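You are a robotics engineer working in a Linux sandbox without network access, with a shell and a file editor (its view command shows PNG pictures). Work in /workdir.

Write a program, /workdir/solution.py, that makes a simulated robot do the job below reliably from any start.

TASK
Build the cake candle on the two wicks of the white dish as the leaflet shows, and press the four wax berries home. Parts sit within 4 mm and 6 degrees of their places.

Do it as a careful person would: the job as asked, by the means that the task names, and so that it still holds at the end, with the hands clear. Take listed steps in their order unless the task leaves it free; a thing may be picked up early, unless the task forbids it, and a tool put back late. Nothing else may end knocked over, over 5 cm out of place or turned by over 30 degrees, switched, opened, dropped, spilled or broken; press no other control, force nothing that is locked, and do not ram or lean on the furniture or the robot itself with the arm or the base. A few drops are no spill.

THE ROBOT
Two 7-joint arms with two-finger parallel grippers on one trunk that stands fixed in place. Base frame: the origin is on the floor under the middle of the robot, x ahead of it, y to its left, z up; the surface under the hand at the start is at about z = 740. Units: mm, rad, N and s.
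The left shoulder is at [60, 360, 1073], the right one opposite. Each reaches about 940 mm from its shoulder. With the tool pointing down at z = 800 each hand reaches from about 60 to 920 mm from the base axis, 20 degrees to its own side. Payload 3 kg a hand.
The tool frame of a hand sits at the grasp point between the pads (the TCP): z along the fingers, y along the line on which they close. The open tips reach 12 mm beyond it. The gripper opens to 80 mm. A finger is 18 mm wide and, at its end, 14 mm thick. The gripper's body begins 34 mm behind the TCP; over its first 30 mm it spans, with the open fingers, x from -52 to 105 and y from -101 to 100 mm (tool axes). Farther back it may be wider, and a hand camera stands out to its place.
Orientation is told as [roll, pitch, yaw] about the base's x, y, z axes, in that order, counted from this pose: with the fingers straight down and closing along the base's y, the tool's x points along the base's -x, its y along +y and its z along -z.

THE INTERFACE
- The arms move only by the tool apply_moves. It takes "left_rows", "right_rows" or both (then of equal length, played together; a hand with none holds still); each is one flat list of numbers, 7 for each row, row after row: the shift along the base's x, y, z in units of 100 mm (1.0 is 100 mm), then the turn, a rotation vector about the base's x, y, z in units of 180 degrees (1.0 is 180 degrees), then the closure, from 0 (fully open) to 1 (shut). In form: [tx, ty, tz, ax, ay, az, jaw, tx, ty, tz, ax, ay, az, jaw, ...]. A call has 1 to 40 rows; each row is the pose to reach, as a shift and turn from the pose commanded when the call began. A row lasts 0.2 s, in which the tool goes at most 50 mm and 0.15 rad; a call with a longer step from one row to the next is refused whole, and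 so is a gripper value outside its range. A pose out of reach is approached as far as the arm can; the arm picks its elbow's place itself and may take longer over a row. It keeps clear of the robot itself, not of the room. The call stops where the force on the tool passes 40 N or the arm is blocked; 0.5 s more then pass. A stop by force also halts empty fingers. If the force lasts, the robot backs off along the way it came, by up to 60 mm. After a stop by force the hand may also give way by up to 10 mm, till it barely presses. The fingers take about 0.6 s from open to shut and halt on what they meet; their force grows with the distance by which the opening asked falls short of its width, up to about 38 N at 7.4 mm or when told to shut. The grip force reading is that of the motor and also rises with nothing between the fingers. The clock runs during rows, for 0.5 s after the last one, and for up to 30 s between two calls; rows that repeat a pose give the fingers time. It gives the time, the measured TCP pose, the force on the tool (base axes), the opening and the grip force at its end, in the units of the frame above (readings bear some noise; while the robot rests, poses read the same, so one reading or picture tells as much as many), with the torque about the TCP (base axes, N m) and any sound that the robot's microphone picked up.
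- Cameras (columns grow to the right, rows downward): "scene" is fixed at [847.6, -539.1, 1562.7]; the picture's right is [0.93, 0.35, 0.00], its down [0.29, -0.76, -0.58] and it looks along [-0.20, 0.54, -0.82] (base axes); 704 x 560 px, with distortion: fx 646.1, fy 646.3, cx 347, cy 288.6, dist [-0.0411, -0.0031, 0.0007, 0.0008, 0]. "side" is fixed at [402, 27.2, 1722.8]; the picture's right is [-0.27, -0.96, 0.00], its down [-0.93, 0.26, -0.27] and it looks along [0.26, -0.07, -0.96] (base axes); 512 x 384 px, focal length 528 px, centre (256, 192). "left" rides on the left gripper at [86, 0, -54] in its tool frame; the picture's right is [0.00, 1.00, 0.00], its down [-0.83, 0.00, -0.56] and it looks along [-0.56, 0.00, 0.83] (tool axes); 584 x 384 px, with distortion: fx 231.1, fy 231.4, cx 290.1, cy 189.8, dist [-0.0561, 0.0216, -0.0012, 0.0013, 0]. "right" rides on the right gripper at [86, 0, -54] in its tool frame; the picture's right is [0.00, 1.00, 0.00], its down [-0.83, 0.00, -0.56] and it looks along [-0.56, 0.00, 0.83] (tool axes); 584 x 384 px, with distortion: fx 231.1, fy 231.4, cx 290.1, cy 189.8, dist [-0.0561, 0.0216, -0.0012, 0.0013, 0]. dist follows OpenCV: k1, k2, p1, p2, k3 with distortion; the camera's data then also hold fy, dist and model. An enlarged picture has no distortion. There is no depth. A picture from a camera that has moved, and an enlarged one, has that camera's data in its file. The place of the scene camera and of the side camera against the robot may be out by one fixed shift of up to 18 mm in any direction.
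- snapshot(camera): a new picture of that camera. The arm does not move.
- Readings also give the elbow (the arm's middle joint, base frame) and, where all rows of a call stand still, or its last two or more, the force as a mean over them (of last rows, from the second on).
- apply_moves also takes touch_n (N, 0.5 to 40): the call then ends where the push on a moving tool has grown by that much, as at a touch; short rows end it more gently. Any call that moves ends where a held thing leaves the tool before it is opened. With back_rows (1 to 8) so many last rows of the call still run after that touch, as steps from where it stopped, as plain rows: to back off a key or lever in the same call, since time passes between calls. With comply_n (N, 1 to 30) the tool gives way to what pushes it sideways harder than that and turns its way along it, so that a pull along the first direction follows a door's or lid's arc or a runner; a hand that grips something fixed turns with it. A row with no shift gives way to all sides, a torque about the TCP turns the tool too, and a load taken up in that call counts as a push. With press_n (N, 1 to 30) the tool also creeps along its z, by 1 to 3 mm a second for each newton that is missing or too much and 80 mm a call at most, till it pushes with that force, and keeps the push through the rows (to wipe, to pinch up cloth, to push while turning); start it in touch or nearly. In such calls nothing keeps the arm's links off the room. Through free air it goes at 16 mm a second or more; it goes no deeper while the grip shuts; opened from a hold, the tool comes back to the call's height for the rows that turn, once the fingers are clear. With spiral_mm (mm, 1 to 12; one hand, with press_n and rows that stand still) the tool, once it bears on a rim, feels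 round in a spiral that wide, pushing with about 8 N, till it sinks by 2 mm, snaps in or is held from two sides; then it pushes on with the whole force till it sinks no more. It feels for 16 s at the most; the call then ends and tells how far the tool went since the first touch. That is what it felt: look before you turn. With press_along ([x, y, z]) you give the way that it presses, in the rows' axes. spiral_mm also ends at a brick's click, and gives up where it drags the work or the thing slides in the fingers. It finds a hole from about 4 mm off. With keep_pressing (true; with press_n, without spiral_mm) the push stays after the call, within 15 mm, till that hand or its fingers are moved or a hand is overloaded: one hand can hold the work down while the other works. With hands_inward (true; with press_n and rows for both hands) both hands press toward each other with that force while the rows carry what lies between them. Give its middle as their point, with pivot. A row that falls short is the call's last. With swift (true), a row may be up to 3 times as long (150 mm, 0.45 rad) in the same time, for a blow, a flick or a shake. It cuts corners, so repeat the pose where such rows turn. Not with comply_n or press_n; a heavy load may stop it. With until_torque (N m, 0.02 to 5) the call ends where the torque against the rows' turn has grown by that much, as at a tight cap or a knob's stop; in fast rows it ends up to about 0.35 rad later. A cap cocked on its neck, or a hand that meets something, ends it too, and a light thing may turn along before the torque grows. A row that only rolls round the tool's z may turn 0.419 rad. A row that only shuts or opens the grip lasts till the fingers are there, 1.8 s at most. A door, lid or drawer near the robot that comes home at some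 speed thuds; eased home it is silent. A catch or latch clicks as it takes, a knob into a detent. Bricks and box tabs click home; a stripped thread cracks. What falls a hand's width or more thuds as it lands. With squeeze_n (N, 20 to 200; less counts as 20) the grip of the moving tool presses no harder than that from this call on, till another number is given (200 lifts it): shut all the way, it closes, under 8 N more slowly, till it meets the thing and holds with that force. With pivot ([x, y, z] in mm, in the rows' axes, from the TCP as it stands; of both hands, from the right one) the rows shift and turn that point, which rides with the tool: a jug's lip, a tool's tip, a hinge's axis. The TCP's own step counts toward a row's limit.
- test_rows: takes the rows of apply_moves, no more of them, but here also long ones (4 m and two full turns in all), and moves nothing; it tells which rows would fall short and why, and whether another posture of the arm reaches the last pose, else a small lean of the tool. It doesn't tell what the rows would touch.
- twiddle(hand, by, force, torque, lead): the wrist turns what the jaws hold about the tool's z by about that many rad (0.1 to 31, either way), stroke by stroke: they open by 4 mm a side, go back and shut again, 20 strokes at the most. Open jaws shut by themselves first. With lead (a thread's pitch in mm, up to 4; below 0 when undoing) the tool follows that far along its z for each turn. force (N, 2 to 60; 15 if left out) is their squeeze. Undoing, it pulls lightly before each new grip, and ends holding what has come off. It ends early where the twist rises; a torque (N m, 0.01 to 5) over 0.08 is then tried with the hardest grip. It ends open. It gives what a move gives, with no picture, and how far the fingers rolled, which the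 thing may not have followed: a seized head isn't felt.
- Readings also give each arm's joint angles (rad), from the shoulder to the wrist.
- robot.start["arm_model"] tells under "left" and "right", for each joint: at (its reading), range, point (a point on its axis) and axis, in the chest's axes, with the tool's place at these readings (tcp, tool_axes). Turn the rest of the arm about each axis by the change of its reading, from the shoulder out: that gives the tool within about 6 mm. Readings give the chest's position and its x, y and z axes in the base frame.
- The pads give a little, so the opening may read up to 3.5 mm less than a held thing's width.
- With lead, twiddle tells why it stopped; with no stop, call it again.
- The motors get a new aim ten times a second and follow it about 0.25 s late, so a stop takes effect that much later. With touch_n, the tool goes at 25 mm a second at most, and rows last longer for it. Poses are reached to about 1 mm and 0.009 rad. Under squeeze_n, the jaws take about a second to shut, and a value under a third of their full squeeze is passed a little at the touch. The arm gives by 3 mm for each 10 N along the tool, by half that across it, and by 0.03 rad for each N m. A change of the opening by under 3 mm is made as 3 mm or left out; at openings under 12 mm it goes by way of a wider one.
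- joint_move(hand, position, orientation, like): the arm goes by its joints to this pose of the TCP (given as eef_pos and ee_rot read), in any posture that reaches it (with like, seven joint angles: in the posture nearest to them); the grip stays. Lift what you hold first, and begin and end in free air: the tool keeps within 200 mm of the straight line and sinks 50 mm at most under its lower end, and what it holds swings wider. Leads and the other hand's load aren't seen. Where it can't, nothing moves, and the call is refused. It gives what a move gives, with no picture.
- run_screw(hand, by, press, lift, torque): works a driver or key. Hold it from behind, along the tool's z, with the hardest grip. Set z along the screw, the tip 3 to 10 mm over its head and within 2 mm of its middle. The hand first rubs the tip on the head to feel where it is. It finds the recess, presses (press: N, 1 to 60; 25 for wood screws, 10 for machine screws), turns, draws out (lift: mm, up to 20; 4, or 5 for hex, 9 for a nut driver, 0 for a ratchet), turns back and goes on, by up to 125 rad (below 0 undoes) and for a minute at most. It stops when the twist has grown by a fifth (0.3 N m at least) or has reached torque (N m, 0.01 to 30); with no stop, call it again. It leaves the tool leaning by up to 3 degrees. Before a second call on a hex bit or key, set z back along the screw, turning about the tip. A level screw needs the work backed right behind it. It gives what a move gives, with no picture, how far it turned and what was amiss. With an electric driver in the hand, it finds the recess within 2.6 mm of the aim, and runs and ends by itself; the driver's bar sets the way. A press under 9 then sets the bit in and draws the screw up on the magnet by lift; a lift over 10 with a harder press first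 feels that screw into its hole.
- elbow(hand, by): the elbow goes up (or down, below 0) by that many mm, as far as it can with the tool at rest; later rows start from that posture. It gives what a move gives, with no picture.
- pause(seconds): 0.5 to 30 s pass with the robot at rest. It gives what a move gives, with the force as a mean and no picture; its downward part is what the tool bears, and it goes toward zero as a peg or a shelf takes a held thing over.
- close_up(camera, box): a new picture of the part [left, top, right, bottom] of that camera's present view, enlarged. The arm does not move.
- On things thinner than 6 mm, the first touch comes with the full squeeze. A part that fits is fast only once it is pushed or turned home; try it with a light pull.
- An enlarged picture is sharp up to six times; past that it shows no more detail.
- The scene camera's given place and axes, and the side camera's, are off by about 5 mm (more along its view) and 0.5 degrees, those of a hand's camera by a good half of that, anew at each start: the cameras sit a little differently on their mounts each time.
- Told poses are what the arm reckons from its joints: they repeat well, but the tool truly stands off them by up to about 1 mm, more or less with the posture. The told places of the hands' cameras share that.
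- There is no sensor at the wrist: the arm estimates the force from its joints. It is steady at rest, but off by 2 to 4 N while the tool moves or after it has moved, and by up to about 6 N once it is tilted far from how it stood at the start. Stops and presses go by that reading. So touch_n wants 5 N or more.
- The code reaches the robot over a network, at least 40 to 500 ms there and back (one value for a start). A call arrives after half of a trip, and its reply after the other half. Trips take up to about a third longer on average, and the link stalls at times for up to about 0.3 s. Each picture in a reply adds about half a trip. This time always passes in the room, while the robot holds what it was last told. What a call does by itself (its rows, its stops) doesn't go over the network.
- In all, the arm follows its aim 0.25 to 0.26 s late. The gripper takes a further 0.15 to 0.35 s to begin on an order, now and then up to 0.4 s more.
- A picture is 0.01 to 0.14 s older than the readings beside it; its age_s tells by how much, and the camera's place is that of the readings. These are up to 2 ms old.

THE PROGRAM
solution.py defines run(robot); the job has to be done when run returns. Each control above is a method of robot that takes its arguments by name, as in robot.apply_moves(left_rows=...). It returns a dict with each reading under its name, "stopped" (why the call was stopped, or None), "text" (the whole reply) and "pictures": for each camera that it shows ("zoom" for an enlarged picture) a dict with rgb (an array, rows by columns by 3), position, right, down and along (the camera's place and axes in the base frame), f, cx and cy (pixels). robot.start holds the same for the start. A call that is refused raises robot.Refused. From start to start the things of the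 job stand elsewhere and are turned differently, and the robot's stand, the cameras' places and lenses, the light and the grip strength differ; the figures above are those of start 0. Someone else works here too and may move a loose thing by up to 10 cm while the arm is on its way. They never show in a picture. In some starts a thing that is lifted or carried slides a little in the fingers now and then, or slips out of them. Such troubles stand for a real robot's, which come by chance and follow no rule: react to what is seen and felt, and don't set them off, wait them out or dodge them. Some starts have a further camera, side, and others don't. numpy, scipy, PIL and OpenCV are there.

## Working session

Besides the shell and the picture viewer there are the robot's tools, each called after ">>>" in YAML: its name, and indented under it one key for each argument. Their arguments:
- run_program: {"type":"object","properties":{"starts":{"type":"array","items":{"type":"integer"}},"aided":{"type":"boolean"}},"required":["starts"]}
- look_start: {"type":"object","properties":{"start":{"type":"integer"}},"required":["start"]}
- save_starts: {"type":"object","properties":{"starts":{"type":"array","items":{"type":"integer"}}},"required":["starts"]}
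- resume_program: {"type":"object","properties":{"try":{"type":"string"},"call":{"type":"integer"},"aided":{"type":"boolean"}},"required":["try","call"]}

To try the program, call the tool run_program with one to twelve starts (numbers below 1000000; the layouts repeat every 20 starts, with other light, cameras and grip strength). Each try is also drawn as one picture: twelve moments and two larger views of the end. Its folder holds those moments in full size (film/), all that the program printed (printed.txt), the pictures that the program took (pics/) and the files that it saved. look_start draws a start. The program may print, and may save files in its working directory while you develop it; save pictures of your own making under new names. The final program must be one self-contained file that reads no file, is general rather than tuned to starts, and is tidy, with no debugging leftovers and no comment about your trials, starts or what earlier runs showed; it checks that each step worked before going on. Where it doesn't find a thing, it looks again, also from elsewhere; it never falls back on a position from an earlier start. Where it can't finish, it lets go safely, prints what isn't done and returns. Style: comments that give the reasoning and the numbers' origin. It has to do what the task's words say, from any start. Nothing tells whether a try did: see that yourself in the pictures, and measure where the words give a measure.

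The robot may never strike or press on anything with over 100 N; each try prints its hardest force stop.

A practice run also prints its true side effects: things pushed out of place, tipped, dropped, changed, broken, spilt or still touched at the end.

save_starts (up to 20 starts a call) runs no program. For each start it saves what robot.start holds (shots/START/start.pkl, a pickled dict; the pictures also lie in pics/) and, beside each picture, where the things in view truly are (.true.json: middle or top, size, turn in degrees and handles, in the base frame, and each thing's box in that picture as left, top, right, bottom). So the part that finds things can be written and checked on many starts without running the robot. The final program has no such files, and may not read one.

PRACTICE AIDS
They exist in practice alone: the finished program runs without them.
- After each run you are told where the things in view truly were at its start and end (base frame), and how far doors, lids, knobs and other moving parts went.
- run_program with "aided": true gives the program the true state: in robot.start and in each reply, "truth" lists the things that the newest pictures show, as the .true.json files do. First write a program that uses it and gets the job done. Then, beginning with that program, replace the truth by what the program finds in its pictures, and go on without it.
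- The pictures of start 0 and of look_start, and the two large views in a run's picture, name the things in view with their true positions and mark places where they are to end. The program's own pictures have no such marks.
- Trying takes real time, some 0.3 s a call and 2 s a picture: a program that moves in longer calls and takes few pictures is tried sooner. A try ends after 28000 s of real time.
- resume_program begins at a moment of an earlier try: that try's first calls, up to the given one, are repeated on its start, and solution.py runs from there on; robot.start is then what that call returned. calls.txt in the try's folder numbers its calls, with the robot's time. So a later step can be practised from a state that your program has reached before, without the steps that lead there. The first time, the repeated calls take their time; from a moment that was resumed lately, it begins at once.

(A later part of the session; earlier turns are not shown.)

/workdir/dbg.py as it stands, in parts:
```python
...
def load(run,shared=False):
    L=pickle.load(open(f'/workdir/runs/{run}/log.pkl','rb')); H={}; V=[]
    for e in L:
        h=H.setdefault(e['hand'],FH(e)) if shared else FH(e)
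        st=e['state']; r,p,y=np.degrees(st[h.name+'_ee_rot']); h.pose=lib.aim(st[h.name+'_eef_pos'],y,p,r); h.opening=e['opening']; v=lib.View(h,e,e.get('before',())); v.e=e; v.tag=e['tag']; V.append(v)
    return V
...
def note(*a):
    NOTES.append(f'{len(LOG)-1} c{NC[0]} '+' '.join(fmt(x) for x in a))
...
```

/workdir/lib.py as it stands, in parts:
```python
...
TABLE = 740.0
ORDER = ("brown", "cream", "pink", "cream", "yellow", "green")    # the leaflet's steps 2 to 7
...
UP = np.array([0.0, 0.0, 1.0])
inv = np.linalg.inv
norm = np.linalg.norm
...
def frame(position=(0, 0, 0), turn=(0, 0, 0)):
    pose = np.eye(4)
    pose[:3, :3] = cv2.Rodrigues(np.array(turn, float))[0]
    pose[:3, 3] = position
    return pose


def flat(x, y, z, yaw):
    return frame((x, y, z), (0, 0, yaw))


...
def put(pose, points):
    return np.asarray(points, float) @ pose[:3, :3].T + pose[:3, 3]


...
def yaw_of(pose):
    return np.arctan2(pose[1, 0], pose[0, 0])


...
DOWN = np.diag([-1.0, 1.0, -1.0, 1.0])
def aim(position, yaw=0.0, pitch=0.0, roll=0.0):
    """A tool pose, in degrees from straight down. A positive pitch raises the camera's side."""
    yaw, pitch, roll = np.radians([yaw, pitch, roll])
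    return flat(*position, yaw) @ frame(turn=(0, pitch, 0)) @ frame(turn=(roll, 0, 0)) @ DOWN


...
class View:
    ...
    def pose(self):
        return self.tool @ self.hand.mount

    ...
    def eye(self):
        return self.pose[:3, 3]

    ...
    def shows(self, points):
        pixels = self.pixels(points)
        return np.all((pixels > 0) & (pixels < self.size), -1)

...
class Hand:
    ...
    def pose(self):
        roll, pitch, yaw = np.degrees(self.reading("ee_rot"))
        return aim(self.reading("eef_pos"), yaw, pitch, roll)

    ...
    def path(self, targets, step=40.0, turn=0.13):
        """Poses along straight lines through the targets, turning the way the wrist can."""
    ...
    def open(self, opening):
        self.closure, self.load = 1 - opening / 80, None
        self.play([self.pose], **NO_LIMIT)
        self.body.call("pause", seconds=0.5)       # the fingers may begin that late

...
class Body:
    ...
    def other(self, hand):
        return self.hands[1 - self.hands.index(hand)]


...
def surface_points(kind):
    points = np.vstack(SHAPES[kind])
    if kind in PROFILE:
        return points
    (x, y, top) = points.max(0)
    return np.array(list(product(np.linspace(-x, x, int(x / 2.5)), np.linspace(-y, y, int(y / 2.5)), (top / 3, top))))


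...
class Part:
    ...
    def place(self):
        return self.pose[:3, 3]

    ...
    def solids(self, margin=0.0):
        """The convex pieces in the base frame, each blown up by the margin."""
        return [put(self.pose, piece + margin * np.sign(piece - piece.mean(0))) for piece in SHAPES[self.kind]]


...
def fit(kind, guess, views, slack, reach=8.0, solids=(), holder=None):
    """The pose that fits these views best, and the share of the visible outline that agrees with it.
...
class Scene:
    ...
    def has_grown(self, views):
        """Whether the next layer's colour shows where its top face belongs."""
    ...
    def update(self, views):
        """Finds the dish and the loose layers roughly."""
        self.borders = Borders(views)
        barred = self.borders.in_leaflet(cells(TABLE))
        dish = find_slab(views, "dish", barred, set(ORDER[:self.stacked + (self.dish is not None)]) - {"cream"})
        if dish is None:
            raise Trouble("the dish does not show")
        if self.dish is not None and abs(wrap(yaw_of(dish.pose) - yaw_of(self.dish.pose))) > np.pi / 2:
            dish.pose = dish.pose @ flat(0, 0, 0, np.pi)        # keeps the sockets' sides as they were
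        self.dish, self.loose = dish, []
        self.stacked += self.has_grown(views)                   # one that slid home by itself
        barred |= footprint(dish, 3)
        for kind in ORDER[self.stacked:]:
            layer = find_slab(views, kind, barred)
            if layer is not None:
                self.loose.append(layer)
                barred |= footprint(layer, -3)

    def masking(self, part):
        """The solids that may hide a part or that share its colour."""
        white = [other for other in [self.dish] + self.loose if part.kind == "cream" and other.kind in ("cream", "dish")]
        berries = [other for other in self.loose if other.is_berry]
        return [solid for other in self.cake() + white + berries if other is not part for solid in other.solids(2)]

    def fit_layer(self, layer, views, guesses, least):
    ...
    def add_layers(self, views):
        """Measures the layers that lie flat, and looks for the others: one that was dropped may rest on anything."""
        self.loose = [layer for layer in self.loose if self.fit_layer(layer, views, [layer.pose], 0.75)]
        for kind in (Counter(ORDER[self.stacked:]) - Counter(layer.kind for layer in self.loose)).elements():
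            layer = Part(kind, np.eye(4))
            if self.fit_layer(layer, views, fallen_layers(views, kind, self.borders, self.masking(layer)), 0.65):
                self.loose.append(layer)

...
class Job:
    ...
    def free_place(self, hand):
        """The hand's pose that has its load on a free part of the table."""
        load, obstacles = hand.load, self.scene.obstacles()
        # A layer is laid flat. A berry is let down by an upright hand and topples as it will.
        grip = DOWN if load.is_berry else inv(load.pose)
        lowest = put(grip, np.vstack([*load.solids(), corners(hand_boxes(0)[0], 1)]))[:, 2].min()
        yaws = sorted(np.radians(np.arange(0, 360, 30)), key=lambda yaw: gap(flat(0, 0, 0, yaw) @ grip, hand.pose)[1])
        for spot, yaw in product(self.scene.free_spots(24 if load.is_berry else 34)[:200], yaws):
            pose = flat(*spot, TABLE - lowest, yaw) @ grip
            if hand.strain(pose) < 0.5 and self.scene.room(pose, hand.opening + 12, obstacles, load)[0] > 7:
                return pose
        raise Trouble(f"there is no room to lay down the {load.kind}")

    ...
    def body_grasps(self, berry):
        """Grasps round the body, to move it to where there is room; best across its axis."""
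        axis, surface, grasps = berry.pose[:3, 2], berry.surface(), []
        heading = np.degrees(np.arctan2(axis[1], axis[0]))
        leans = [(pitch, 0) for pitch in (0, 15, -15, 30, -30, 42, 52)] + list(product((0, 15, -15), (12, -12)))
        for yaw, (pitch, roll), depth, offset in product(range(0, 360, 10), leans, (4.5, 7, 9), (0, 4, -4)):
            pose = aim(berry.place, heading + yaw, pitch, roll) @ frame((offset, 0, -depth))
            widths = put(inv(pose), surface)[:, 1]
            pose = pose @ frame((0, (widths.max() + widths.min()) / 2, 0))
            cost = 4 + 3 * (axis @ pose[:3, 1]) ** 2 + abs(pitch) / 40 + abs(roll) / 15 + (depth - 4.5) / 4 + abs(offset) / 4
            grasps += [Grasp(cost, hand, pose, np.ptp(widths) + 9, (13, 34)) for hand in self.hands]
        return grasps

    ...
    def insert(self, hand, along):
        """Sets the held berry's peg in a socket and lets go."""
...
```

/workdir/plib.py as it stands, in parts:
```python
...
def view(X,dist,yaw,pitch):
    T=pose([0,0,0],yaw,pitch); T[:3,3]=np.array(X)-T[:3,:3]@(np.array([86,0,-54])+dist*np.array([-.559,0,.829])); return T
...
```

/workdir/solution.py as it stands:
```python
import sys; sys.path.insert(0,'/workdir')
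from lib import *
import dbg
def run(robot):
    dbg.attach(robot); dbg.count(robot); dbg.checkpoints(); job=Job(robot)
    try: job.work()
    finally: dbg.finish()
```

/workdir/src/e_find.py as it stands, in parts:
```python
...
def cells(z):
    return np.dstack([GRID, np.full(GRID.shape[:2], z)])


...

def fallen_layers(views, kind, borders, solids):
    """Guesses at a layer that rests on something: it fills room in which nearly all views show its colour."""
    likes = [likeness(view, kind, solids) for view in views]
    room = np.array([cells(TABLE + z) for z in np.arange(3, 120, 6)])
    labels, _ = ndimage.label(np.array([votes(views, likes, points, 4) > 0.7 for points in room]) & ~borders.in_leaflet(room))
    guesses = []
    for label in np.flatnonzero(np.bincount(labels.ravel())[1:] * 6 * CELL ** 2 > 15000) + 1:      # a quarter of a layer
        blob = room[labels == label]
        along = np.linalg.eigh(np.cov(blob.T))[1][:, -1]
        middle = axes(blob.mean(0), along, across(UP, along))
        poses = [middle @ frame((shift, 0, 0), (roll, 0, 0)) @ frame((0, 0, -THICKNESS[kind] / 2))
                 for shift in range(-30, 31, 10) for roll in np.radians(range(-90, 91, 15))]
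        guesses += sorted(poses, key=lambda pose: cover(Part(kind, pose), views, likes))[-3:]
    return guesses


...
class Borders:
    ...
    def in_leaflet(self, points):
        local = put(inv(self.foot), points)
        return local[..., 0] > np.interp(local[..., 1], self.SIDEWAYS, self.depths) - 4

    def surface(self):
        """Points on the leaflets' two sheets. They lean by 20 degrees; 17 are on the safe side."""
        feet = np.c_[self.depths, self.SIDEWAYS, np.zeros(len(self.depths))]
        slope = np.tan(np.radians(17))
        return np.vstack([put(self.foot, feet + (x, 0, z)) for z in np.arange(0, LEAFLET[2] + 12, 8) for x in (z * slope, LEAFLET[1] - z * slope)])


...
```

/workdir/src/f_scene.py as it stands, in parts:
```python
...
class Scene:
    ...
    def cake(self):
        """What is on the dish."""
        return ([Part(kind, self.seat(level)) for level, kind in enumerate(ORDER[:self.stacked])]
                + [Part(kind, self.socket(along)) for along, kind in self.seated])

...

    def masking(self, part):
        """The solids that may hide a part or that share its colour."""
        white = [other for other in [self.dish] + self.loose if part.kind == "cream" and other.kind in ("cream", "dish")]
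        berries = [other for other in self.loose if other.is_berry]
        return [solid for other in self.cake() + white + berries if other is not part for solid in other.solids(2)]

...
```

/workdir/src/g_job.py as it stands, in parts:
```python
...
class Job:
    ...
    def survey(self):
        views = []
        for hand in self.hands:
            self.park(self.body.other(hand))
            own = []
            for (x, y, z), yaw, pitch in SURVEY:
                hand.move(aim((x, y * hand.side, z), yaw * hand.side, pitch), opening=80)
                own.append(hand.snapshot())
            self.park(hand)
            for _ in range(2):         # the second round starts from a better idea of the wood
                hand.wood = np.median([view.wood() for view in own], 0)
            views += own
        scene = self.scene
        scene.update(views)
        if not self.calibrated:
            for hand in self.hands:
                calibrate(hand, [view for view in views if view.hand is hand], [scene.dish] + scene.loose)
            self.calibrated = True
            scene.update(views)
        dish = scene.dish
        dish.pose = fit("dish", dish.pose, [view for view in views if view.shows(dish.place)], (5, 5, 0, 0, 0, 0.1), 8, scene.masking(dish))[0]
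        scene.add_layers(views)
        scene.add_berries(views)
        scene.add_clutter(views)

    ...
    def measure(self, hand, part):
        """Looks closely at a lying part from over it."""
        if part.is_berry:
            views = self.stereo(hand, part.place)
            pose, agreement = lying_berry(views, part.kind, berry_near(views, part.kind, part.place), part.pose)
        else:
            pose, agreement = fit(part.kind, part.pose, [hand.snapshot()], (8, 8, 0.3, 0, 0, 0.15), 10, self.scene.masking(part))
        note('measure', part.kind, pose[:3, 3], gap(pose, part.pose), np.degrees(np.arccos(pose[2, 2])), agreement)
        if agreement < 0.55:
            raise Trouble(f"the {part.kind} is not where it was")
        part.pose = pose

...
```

View /workdir/tmp/s.png

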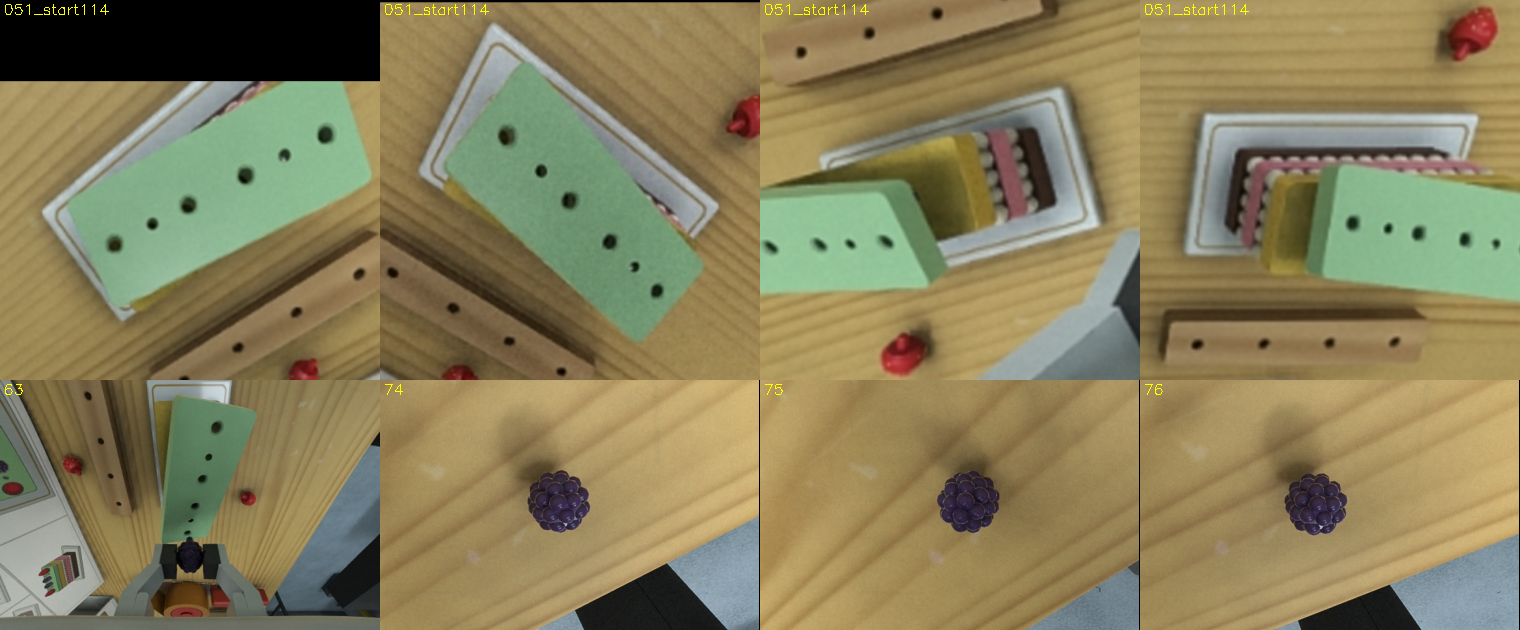

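```bash
cd /workdir; python - <<'EOF'
import sys; sys.path.insert(0,'tmp'); from sub import sub
sub('f_scene.py','''        self.stacked += self.has_grown(views)                   # one that slid home by itself
''','')
sub('f_scene.py','''                self.loose.append(layer)

    def add_berries''','''                self.loose.append(layer)
        # One that slipped over the wicks may have slid home by itself, or may hang on one of them.
        seat = self.seat(self.stacked)[:3, 3]
        over = [layer for layer in self.loose if norm((layer.place - seat)[:2]) < 45]
        if self.has_grown(views) and all(norm(layer.place - seat) < 6 for layer in over):
            self.stacked += 1
            self.loose = [layer for layer in self.loose if layer not in over]

    def add_berries''')
sub('g_job.py','''        # A layer is laid flat. A berry is let down by an upright hand and topples as it will.
        grip = DOWN if load.is_berry else inv(load.pose)
''','''        # A layer is laid flat. A berry topples as it will, but has to lean for that: it can stand on its peg.
        grip = aim((0, 0, 0), 0, 35 * (abs(load.pose[2, 2]) > 0.96)) if load.is_berry else inv(load.pose)
''')
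sub('g_job.py','''        heading = np.degrees(np.arctan2(axis[1], axis[0]))
''','''        heading = np.degrees(np.arctan2(axis[1], axis[0])) if abs(axis[2]) < 0.9 else 0
''')
EOF
./build.sh; cat > tmp/t_fallen.py <<'EOF'
import sys,glob,json,pickle,time; sys.path.insert(0,'/workdir')
from lib import *; import dbg, lib
run,last,state=sys.argv[1:4]; last=int(last)
V=dbg.load(run)[last-9:last+1]
job=pickle.load(open(f'runs/{run}/state_{state}.pkl','rb')); sc=job.scene
if len(sys.argv)>4: sc.stacked=int(sys.argv[4])
t=time.time(); sc.update(V); sc.add_layers(V); print(time.time()-t,sc.stacked,sc.seat(sc.stacked)[:3,3]); print('\n'.join(dbg.NOTES))
EOF
python tmp/t_fallen.py 051_start114 51 259 5
for k in 1 2 3 4 5; do :; done; grep -n -E 'DROP|leaflet' runs/050_start83/notes.txt | cut -c1-60 | tr '\n' ';'; ls runs/050_start83/*.pkl | tr '\n' ' '
```

```text
3.8468315601348877 6 [636.  36. 822.]
-1 c0 leaflet 822.0 0.06 126.0
-1 c0 slab dish 0.89 [636.0 36.0]
-1 c0 slab green 0.26 [372.0 429.0]
-1 c0 face green 0.87
1:11 c26 leaflet 807.0 -0.02 84.0;10:11 c26 leaflet 807.0 -0.02 84.0;29:12 c39 DROP brown [615.5 102.4 863.3];31:22 c68 leaflet 807.0 -0.02 84.0;52:33 c117 leaflet 807.0 -0.02 84.0;80:37 c159 DROP cream [546.8 118.5 865.7];82:47 c188 leaflet 807.0 -0.02 87.0;100:58 c235 leaflet 807.0 -0.02 84.0;126:62 c285 DROP pink [568.5 32.0 866.0];131:72 c316 leaflet 807.0 -0.02 84.0;148:85 c376 leaflet 807.0 -0.02 84.0;184:96 c464 DROP cream [543.9 27.4 865.5];187:106 c494 leaflet 807.0 -0.02 84.0;202:117 c543 leaflet 807.0 -0.02 84.0;224:121 c586 DROP yellow [497.1 220.5 863.8];228:131 c617 leaflet 807.0 -0.02 84.0;268:146 c735 DROP green [638.9 -31.2 865.4];271:156 c765 leaflet 807.0 -0.02 84.0;281:167 c818 leaflet 807.0 -0.02 84.0;runs/050_start83/log.pkl runs/050_start83/state_117.pkl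 runs/050_start83/state_142.pkl runs/050_start83/state_188.pkl runs/050_start83/state_235.pkl runs/050_start83/state_26.pkl runs/050_start83/state_266.pkl runs/050_start83/state_316.pkl runs/050_start83/state_376.pkl runs/050_start83/state_448.pkl runs/050_start83/state_494.pkl runs/050_start83/state_543.pkl runs/050_start83/state_570.pkl runs/050_start83/state_617.pkl runs/050_start83/state_68.pkl runs/050_start83/state_720.pkl runs/050_start83/state_765.pkl runs/050_start83/state_818.pkl 
```

```bash
cd /workdir; python - <<'EOF'
import sys; sys.path.insert(0,'tmp'); from sub import sub
s=open('src/f_scene.py').read()
a=s.index('    def masking(self'); b=s.index('        # One that slipped over')
s=s[:a]+'''    def masking(self, part, pose):
        """The solids that reach high enough to hide a part at this pose, or that share its colour."""
        lowest = put(pose, surface_points(part.kind))[:, 2].min()
        taller = [other for other in self.cake() + [berry for berry in self.loose if berry.is_berry] if other.surface()[:, 2].max() > lowest]
        white = [other for other in [self.dish] + self.cake() + self.loose if {part.kind, other.kind} <= {"cream", "dish"}]
        return [solid for other in taller + white if other is not part for solid in other.solids(2)]

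    def fit_layer(self, layer, views, guesses, least):
        """Gives a layer the pose, free in all six ways, that agrees best near these guesses; if that is enough."""
        fits = [fit(layer.kind, guess, [view for view in views if view.shows(guess[:3, 3])], (6, 6, 6, 0.15, 0.15, 0.1), 8, self.masking(layer, guess))
                for guess in guesses]
        fits = [(pose, agreement) for pose, agreement in fits if agreement > least and not self.borders.in_leaflet(pose[:3, 3])]
        if fits:
            layer.pose = max(fits, key=lambda found: found[1])[0]
            note('layer', layer.kind, len(guesses), layer.place, layer.pose[:3, 0], layer.pose[:3, 2], max(found[1] for found in fits), layer.lies_flat)
            if layer.lies_flat:
                layer.pose = flat(*layer.place[:2], TABLE, yaw_of(layer.pose))
        return bool(fits)

    def add_layers(self, views):
        """Measures the layers that lie flat, and looks for the others: one that was dropped may rest on anything."""
        self.loose = [layer for layer in self.loose if self.fit_layer(layer, views, [layer.pose], 0.75)]
        for kind in (Counter(ORDER[self.stacked:]) - Counter(layer.kind for layer in self.loose)).elements():
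            layer, guesses = Part(kind, np.eye(4)), []
            for floor in (frame(TABLE * UP), self.seat(self.stacked)):       # the cake hides nothing that is on top of it
                guesses += fallen_layers(views, kind, floor[2, 3], self.borders, self.masking(layer, floor))
            if self.fit_layer(layer, views, guesses, 0.65):
                self.loose.append(layer)
'''+s[b:]
open('src/f_scene.py','w').write(s)
sub('g_job.py','scene.masking(dish))','scene.masking(dish, dish.pose))')
sub('g_job.py','self.scene.masking(part))','self.scene.masking(part, part.pose))')
sub('e_find.py','def fallen_layers(views, kind, borders, solids):','def fallen_layers(views, kind, floor, borders, solids):')
sub('e_find.py','cells(TABLE + z) for z in np.arange(3, 120, 6)','cells(z) for z in np.arange(floor + 3, TABLE + 120, 6)')
EOF
./build.sh; python tmp/t_fallen.py 051_start114 51 259 5;  python tmp/t_fallen.py 047_start98 33 176 | tail -5;  python tmp/t_fallen.py 050_start83 117 543 2 | tail -7; python tmp/t_fallen.py 050_start83 58 235 0 | tail -7;  python tmp/t_fallen.py 050_start83 167 818 4 | tail -4;  python tmp/t_fallen.py 050_start83 85 376 1 | tail -6
```

```text
5.38042140007019 5 [636.  36. 811.]
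-1 c0 leaflet 822.0 0.06 126.0
-1 c0 slab dish 0.89 [636.0 36.0]
-1 c0 slab green 0.26 [372.0 429.0]
-1 c0 layer green 6 [631.1 35.4 829.2] [-0.18 -0.98 0.12] [-0.29 0.17 0.94] 0.97 False
-1 c0 face green 0.87
-1 c0 slab green 1.45 [693.0 -162.0]
-1 c0 layer yellow 1 [422.1 81.4 740.5] [-0.28 0.96 -0.00] [-0.00 0.00 1.00] 0.96 True
-1 c0 layer green 1 [693.7 -161.1 740.8] [-0.55 0.83 -0.00] [-0.01 -0.00 1.00] 0.99 True
-1 c0 layer cream 36 [529.0 -9.96 770.5] [-0.58 -0.75 -0.32] [-0.48 0.01 0.88] 1.00 False
-1 c0 face cream 0.03
-1 c0 slab yellow 1.47 [432.0 303.0]
-1 c0 slab green 1.43 [651.0 -75.0]
-1 c0 layer cream 1 [450.0 -44.6 742.3] [-0.51 0.86 -0.01] [-0.04 -0.01 1.00] 1.00 True
-1 c0 layer yellow 1 [428.6 302.9 738.8] [1.00 0.02 0.01] [-0.01 -0.01 1.00] 1.00 True
-1 c0 layer green 1 [652.6 -75.5 740.6] [-0.99 0.14 0.00] [0.00 -0.02 1.00] 0.99 True
-1 c0 layer pink 3 [603.6 76.7 773.7] [0.03 1.00 -0.01] [-0.03 0.01 1.00] 0.95 False
-1 c0 face pink 0.98
-1 c0 layer cream 1 [464.7 -35.5 743.4] [1.00 -0.04 0.01] [-0.01 -0.01 1.00] 1.00 True
-1 c0 layer pink 1 [444.9 -122.5 740.8] [1.00 -0.01 0.01] [-0.01 0.03 1.00] 0.98 True
-1 c0 layer cream 1 [465.3 105.7 744.2] [-0.00 1.00 -0.00] [-0.01 0.00 1.00] 0.93 True
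-1 c0 layer yellow 1 [429.4 302.0 740.1] [1.00 0.01 0.01] [-0.01 -0.00 1.00] 1.00 True
-1 c0 layer green 1 [652.0 -75.5 740.8] [-0.99 0.14 -0.00] [-0.00 -0.01 1.00] 0.95 True
-1 c0 layer brown 6 [603.9 75.7 748.8] [0.04 1.00 -0.00] [-0.00 0.00 1.00] 0.92 False
-1 c0 face brown 0.93
-1 c0 slab green 1.43 [453.0 -45.0]
-1 c0 layer green 1 [451.4 -45.5 740.7] [-0.87 0.50 0.00] [0.00 -0.00 1.00] 1.00 True
-1 c0 layer yellow 3 [604.1 77.4 797.6] [0.03 1.00 -0.01] [0.01 0.01 1.00] 0.99 False
-1 c0 face yellow 0.97
-1 c0 slab green 1.43 [651.0 -75.0]
-1 c0 layer cream 1 [464.3 -35.9 742.7] [1.00 -0.04 0.01] [-0.01 0.00 1.00] 1.00 True
-1 c0 layer pink 1 [517.2 92.9 739.9] [-0.22 0.98 -0.00] [-0.02 -0.00 1.00] 1.00 True
-1 c0 layer yellow 1 [429.3 302.7 739.5] [1.00 0.02 0.00] [-0.00 -0.01 1.00] 0.96 True
-1 c0 layer green 1 [652.3 -75.7 740.4] [-0.99 0.14 0.01] [0.00 -0.00 1.00] 0.93 True
-1 c0 face cream 0.99
```

```bash
cd /workdir; ls; cat res.sh final.sh build.sh; wc -l src/*.py
```

```text
__pycache__
build.sh
dbg.py
final.sh
geo.py
lib.py
pics
plib.py
res.sh
runs
shots
solution.py
src
start0
tmp
#!/bin/bash
# res.sh RUN CALL 'python body'
cd /workdir; ./build.sh; python - "$@" <<'PY'
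import sys
s=open('tmp/resume_tpl.py').read().replace('RUN',sys.argv[1]).replace('CALL',sys.argv[2]).replace('BODY',sys.argv[3] if len(sys.argv)>3 else 'job.work()')
open('solution.py','w').write(s)
PY
#!/bin/bash
# Builds the self-contained solution.py: the sources less their note(...) lines.
cd /workdir; ./build.sh
{ grep -v -E '^\s*note\(' lib.py; printf '\n\ndef run(robot):\n    Job(robot).work()\n'; } > tmp/final.py
python -m py_compile tmp/final.py && cp tmp/final.py solution.py; grep -n 'note(' solution.py; wc -l solution.py
#!/bin/bash
cd /workdir; cat src/[a-z]_*.py > lib.py
  156 src/a_base.py
  122 src/b_view.py
  230 src/c_hand.py
  206 src/d_fit.py
  224 src/e_find.py
  140 src/f_scene.py
  684 src/g_job.py
 1762 total
```

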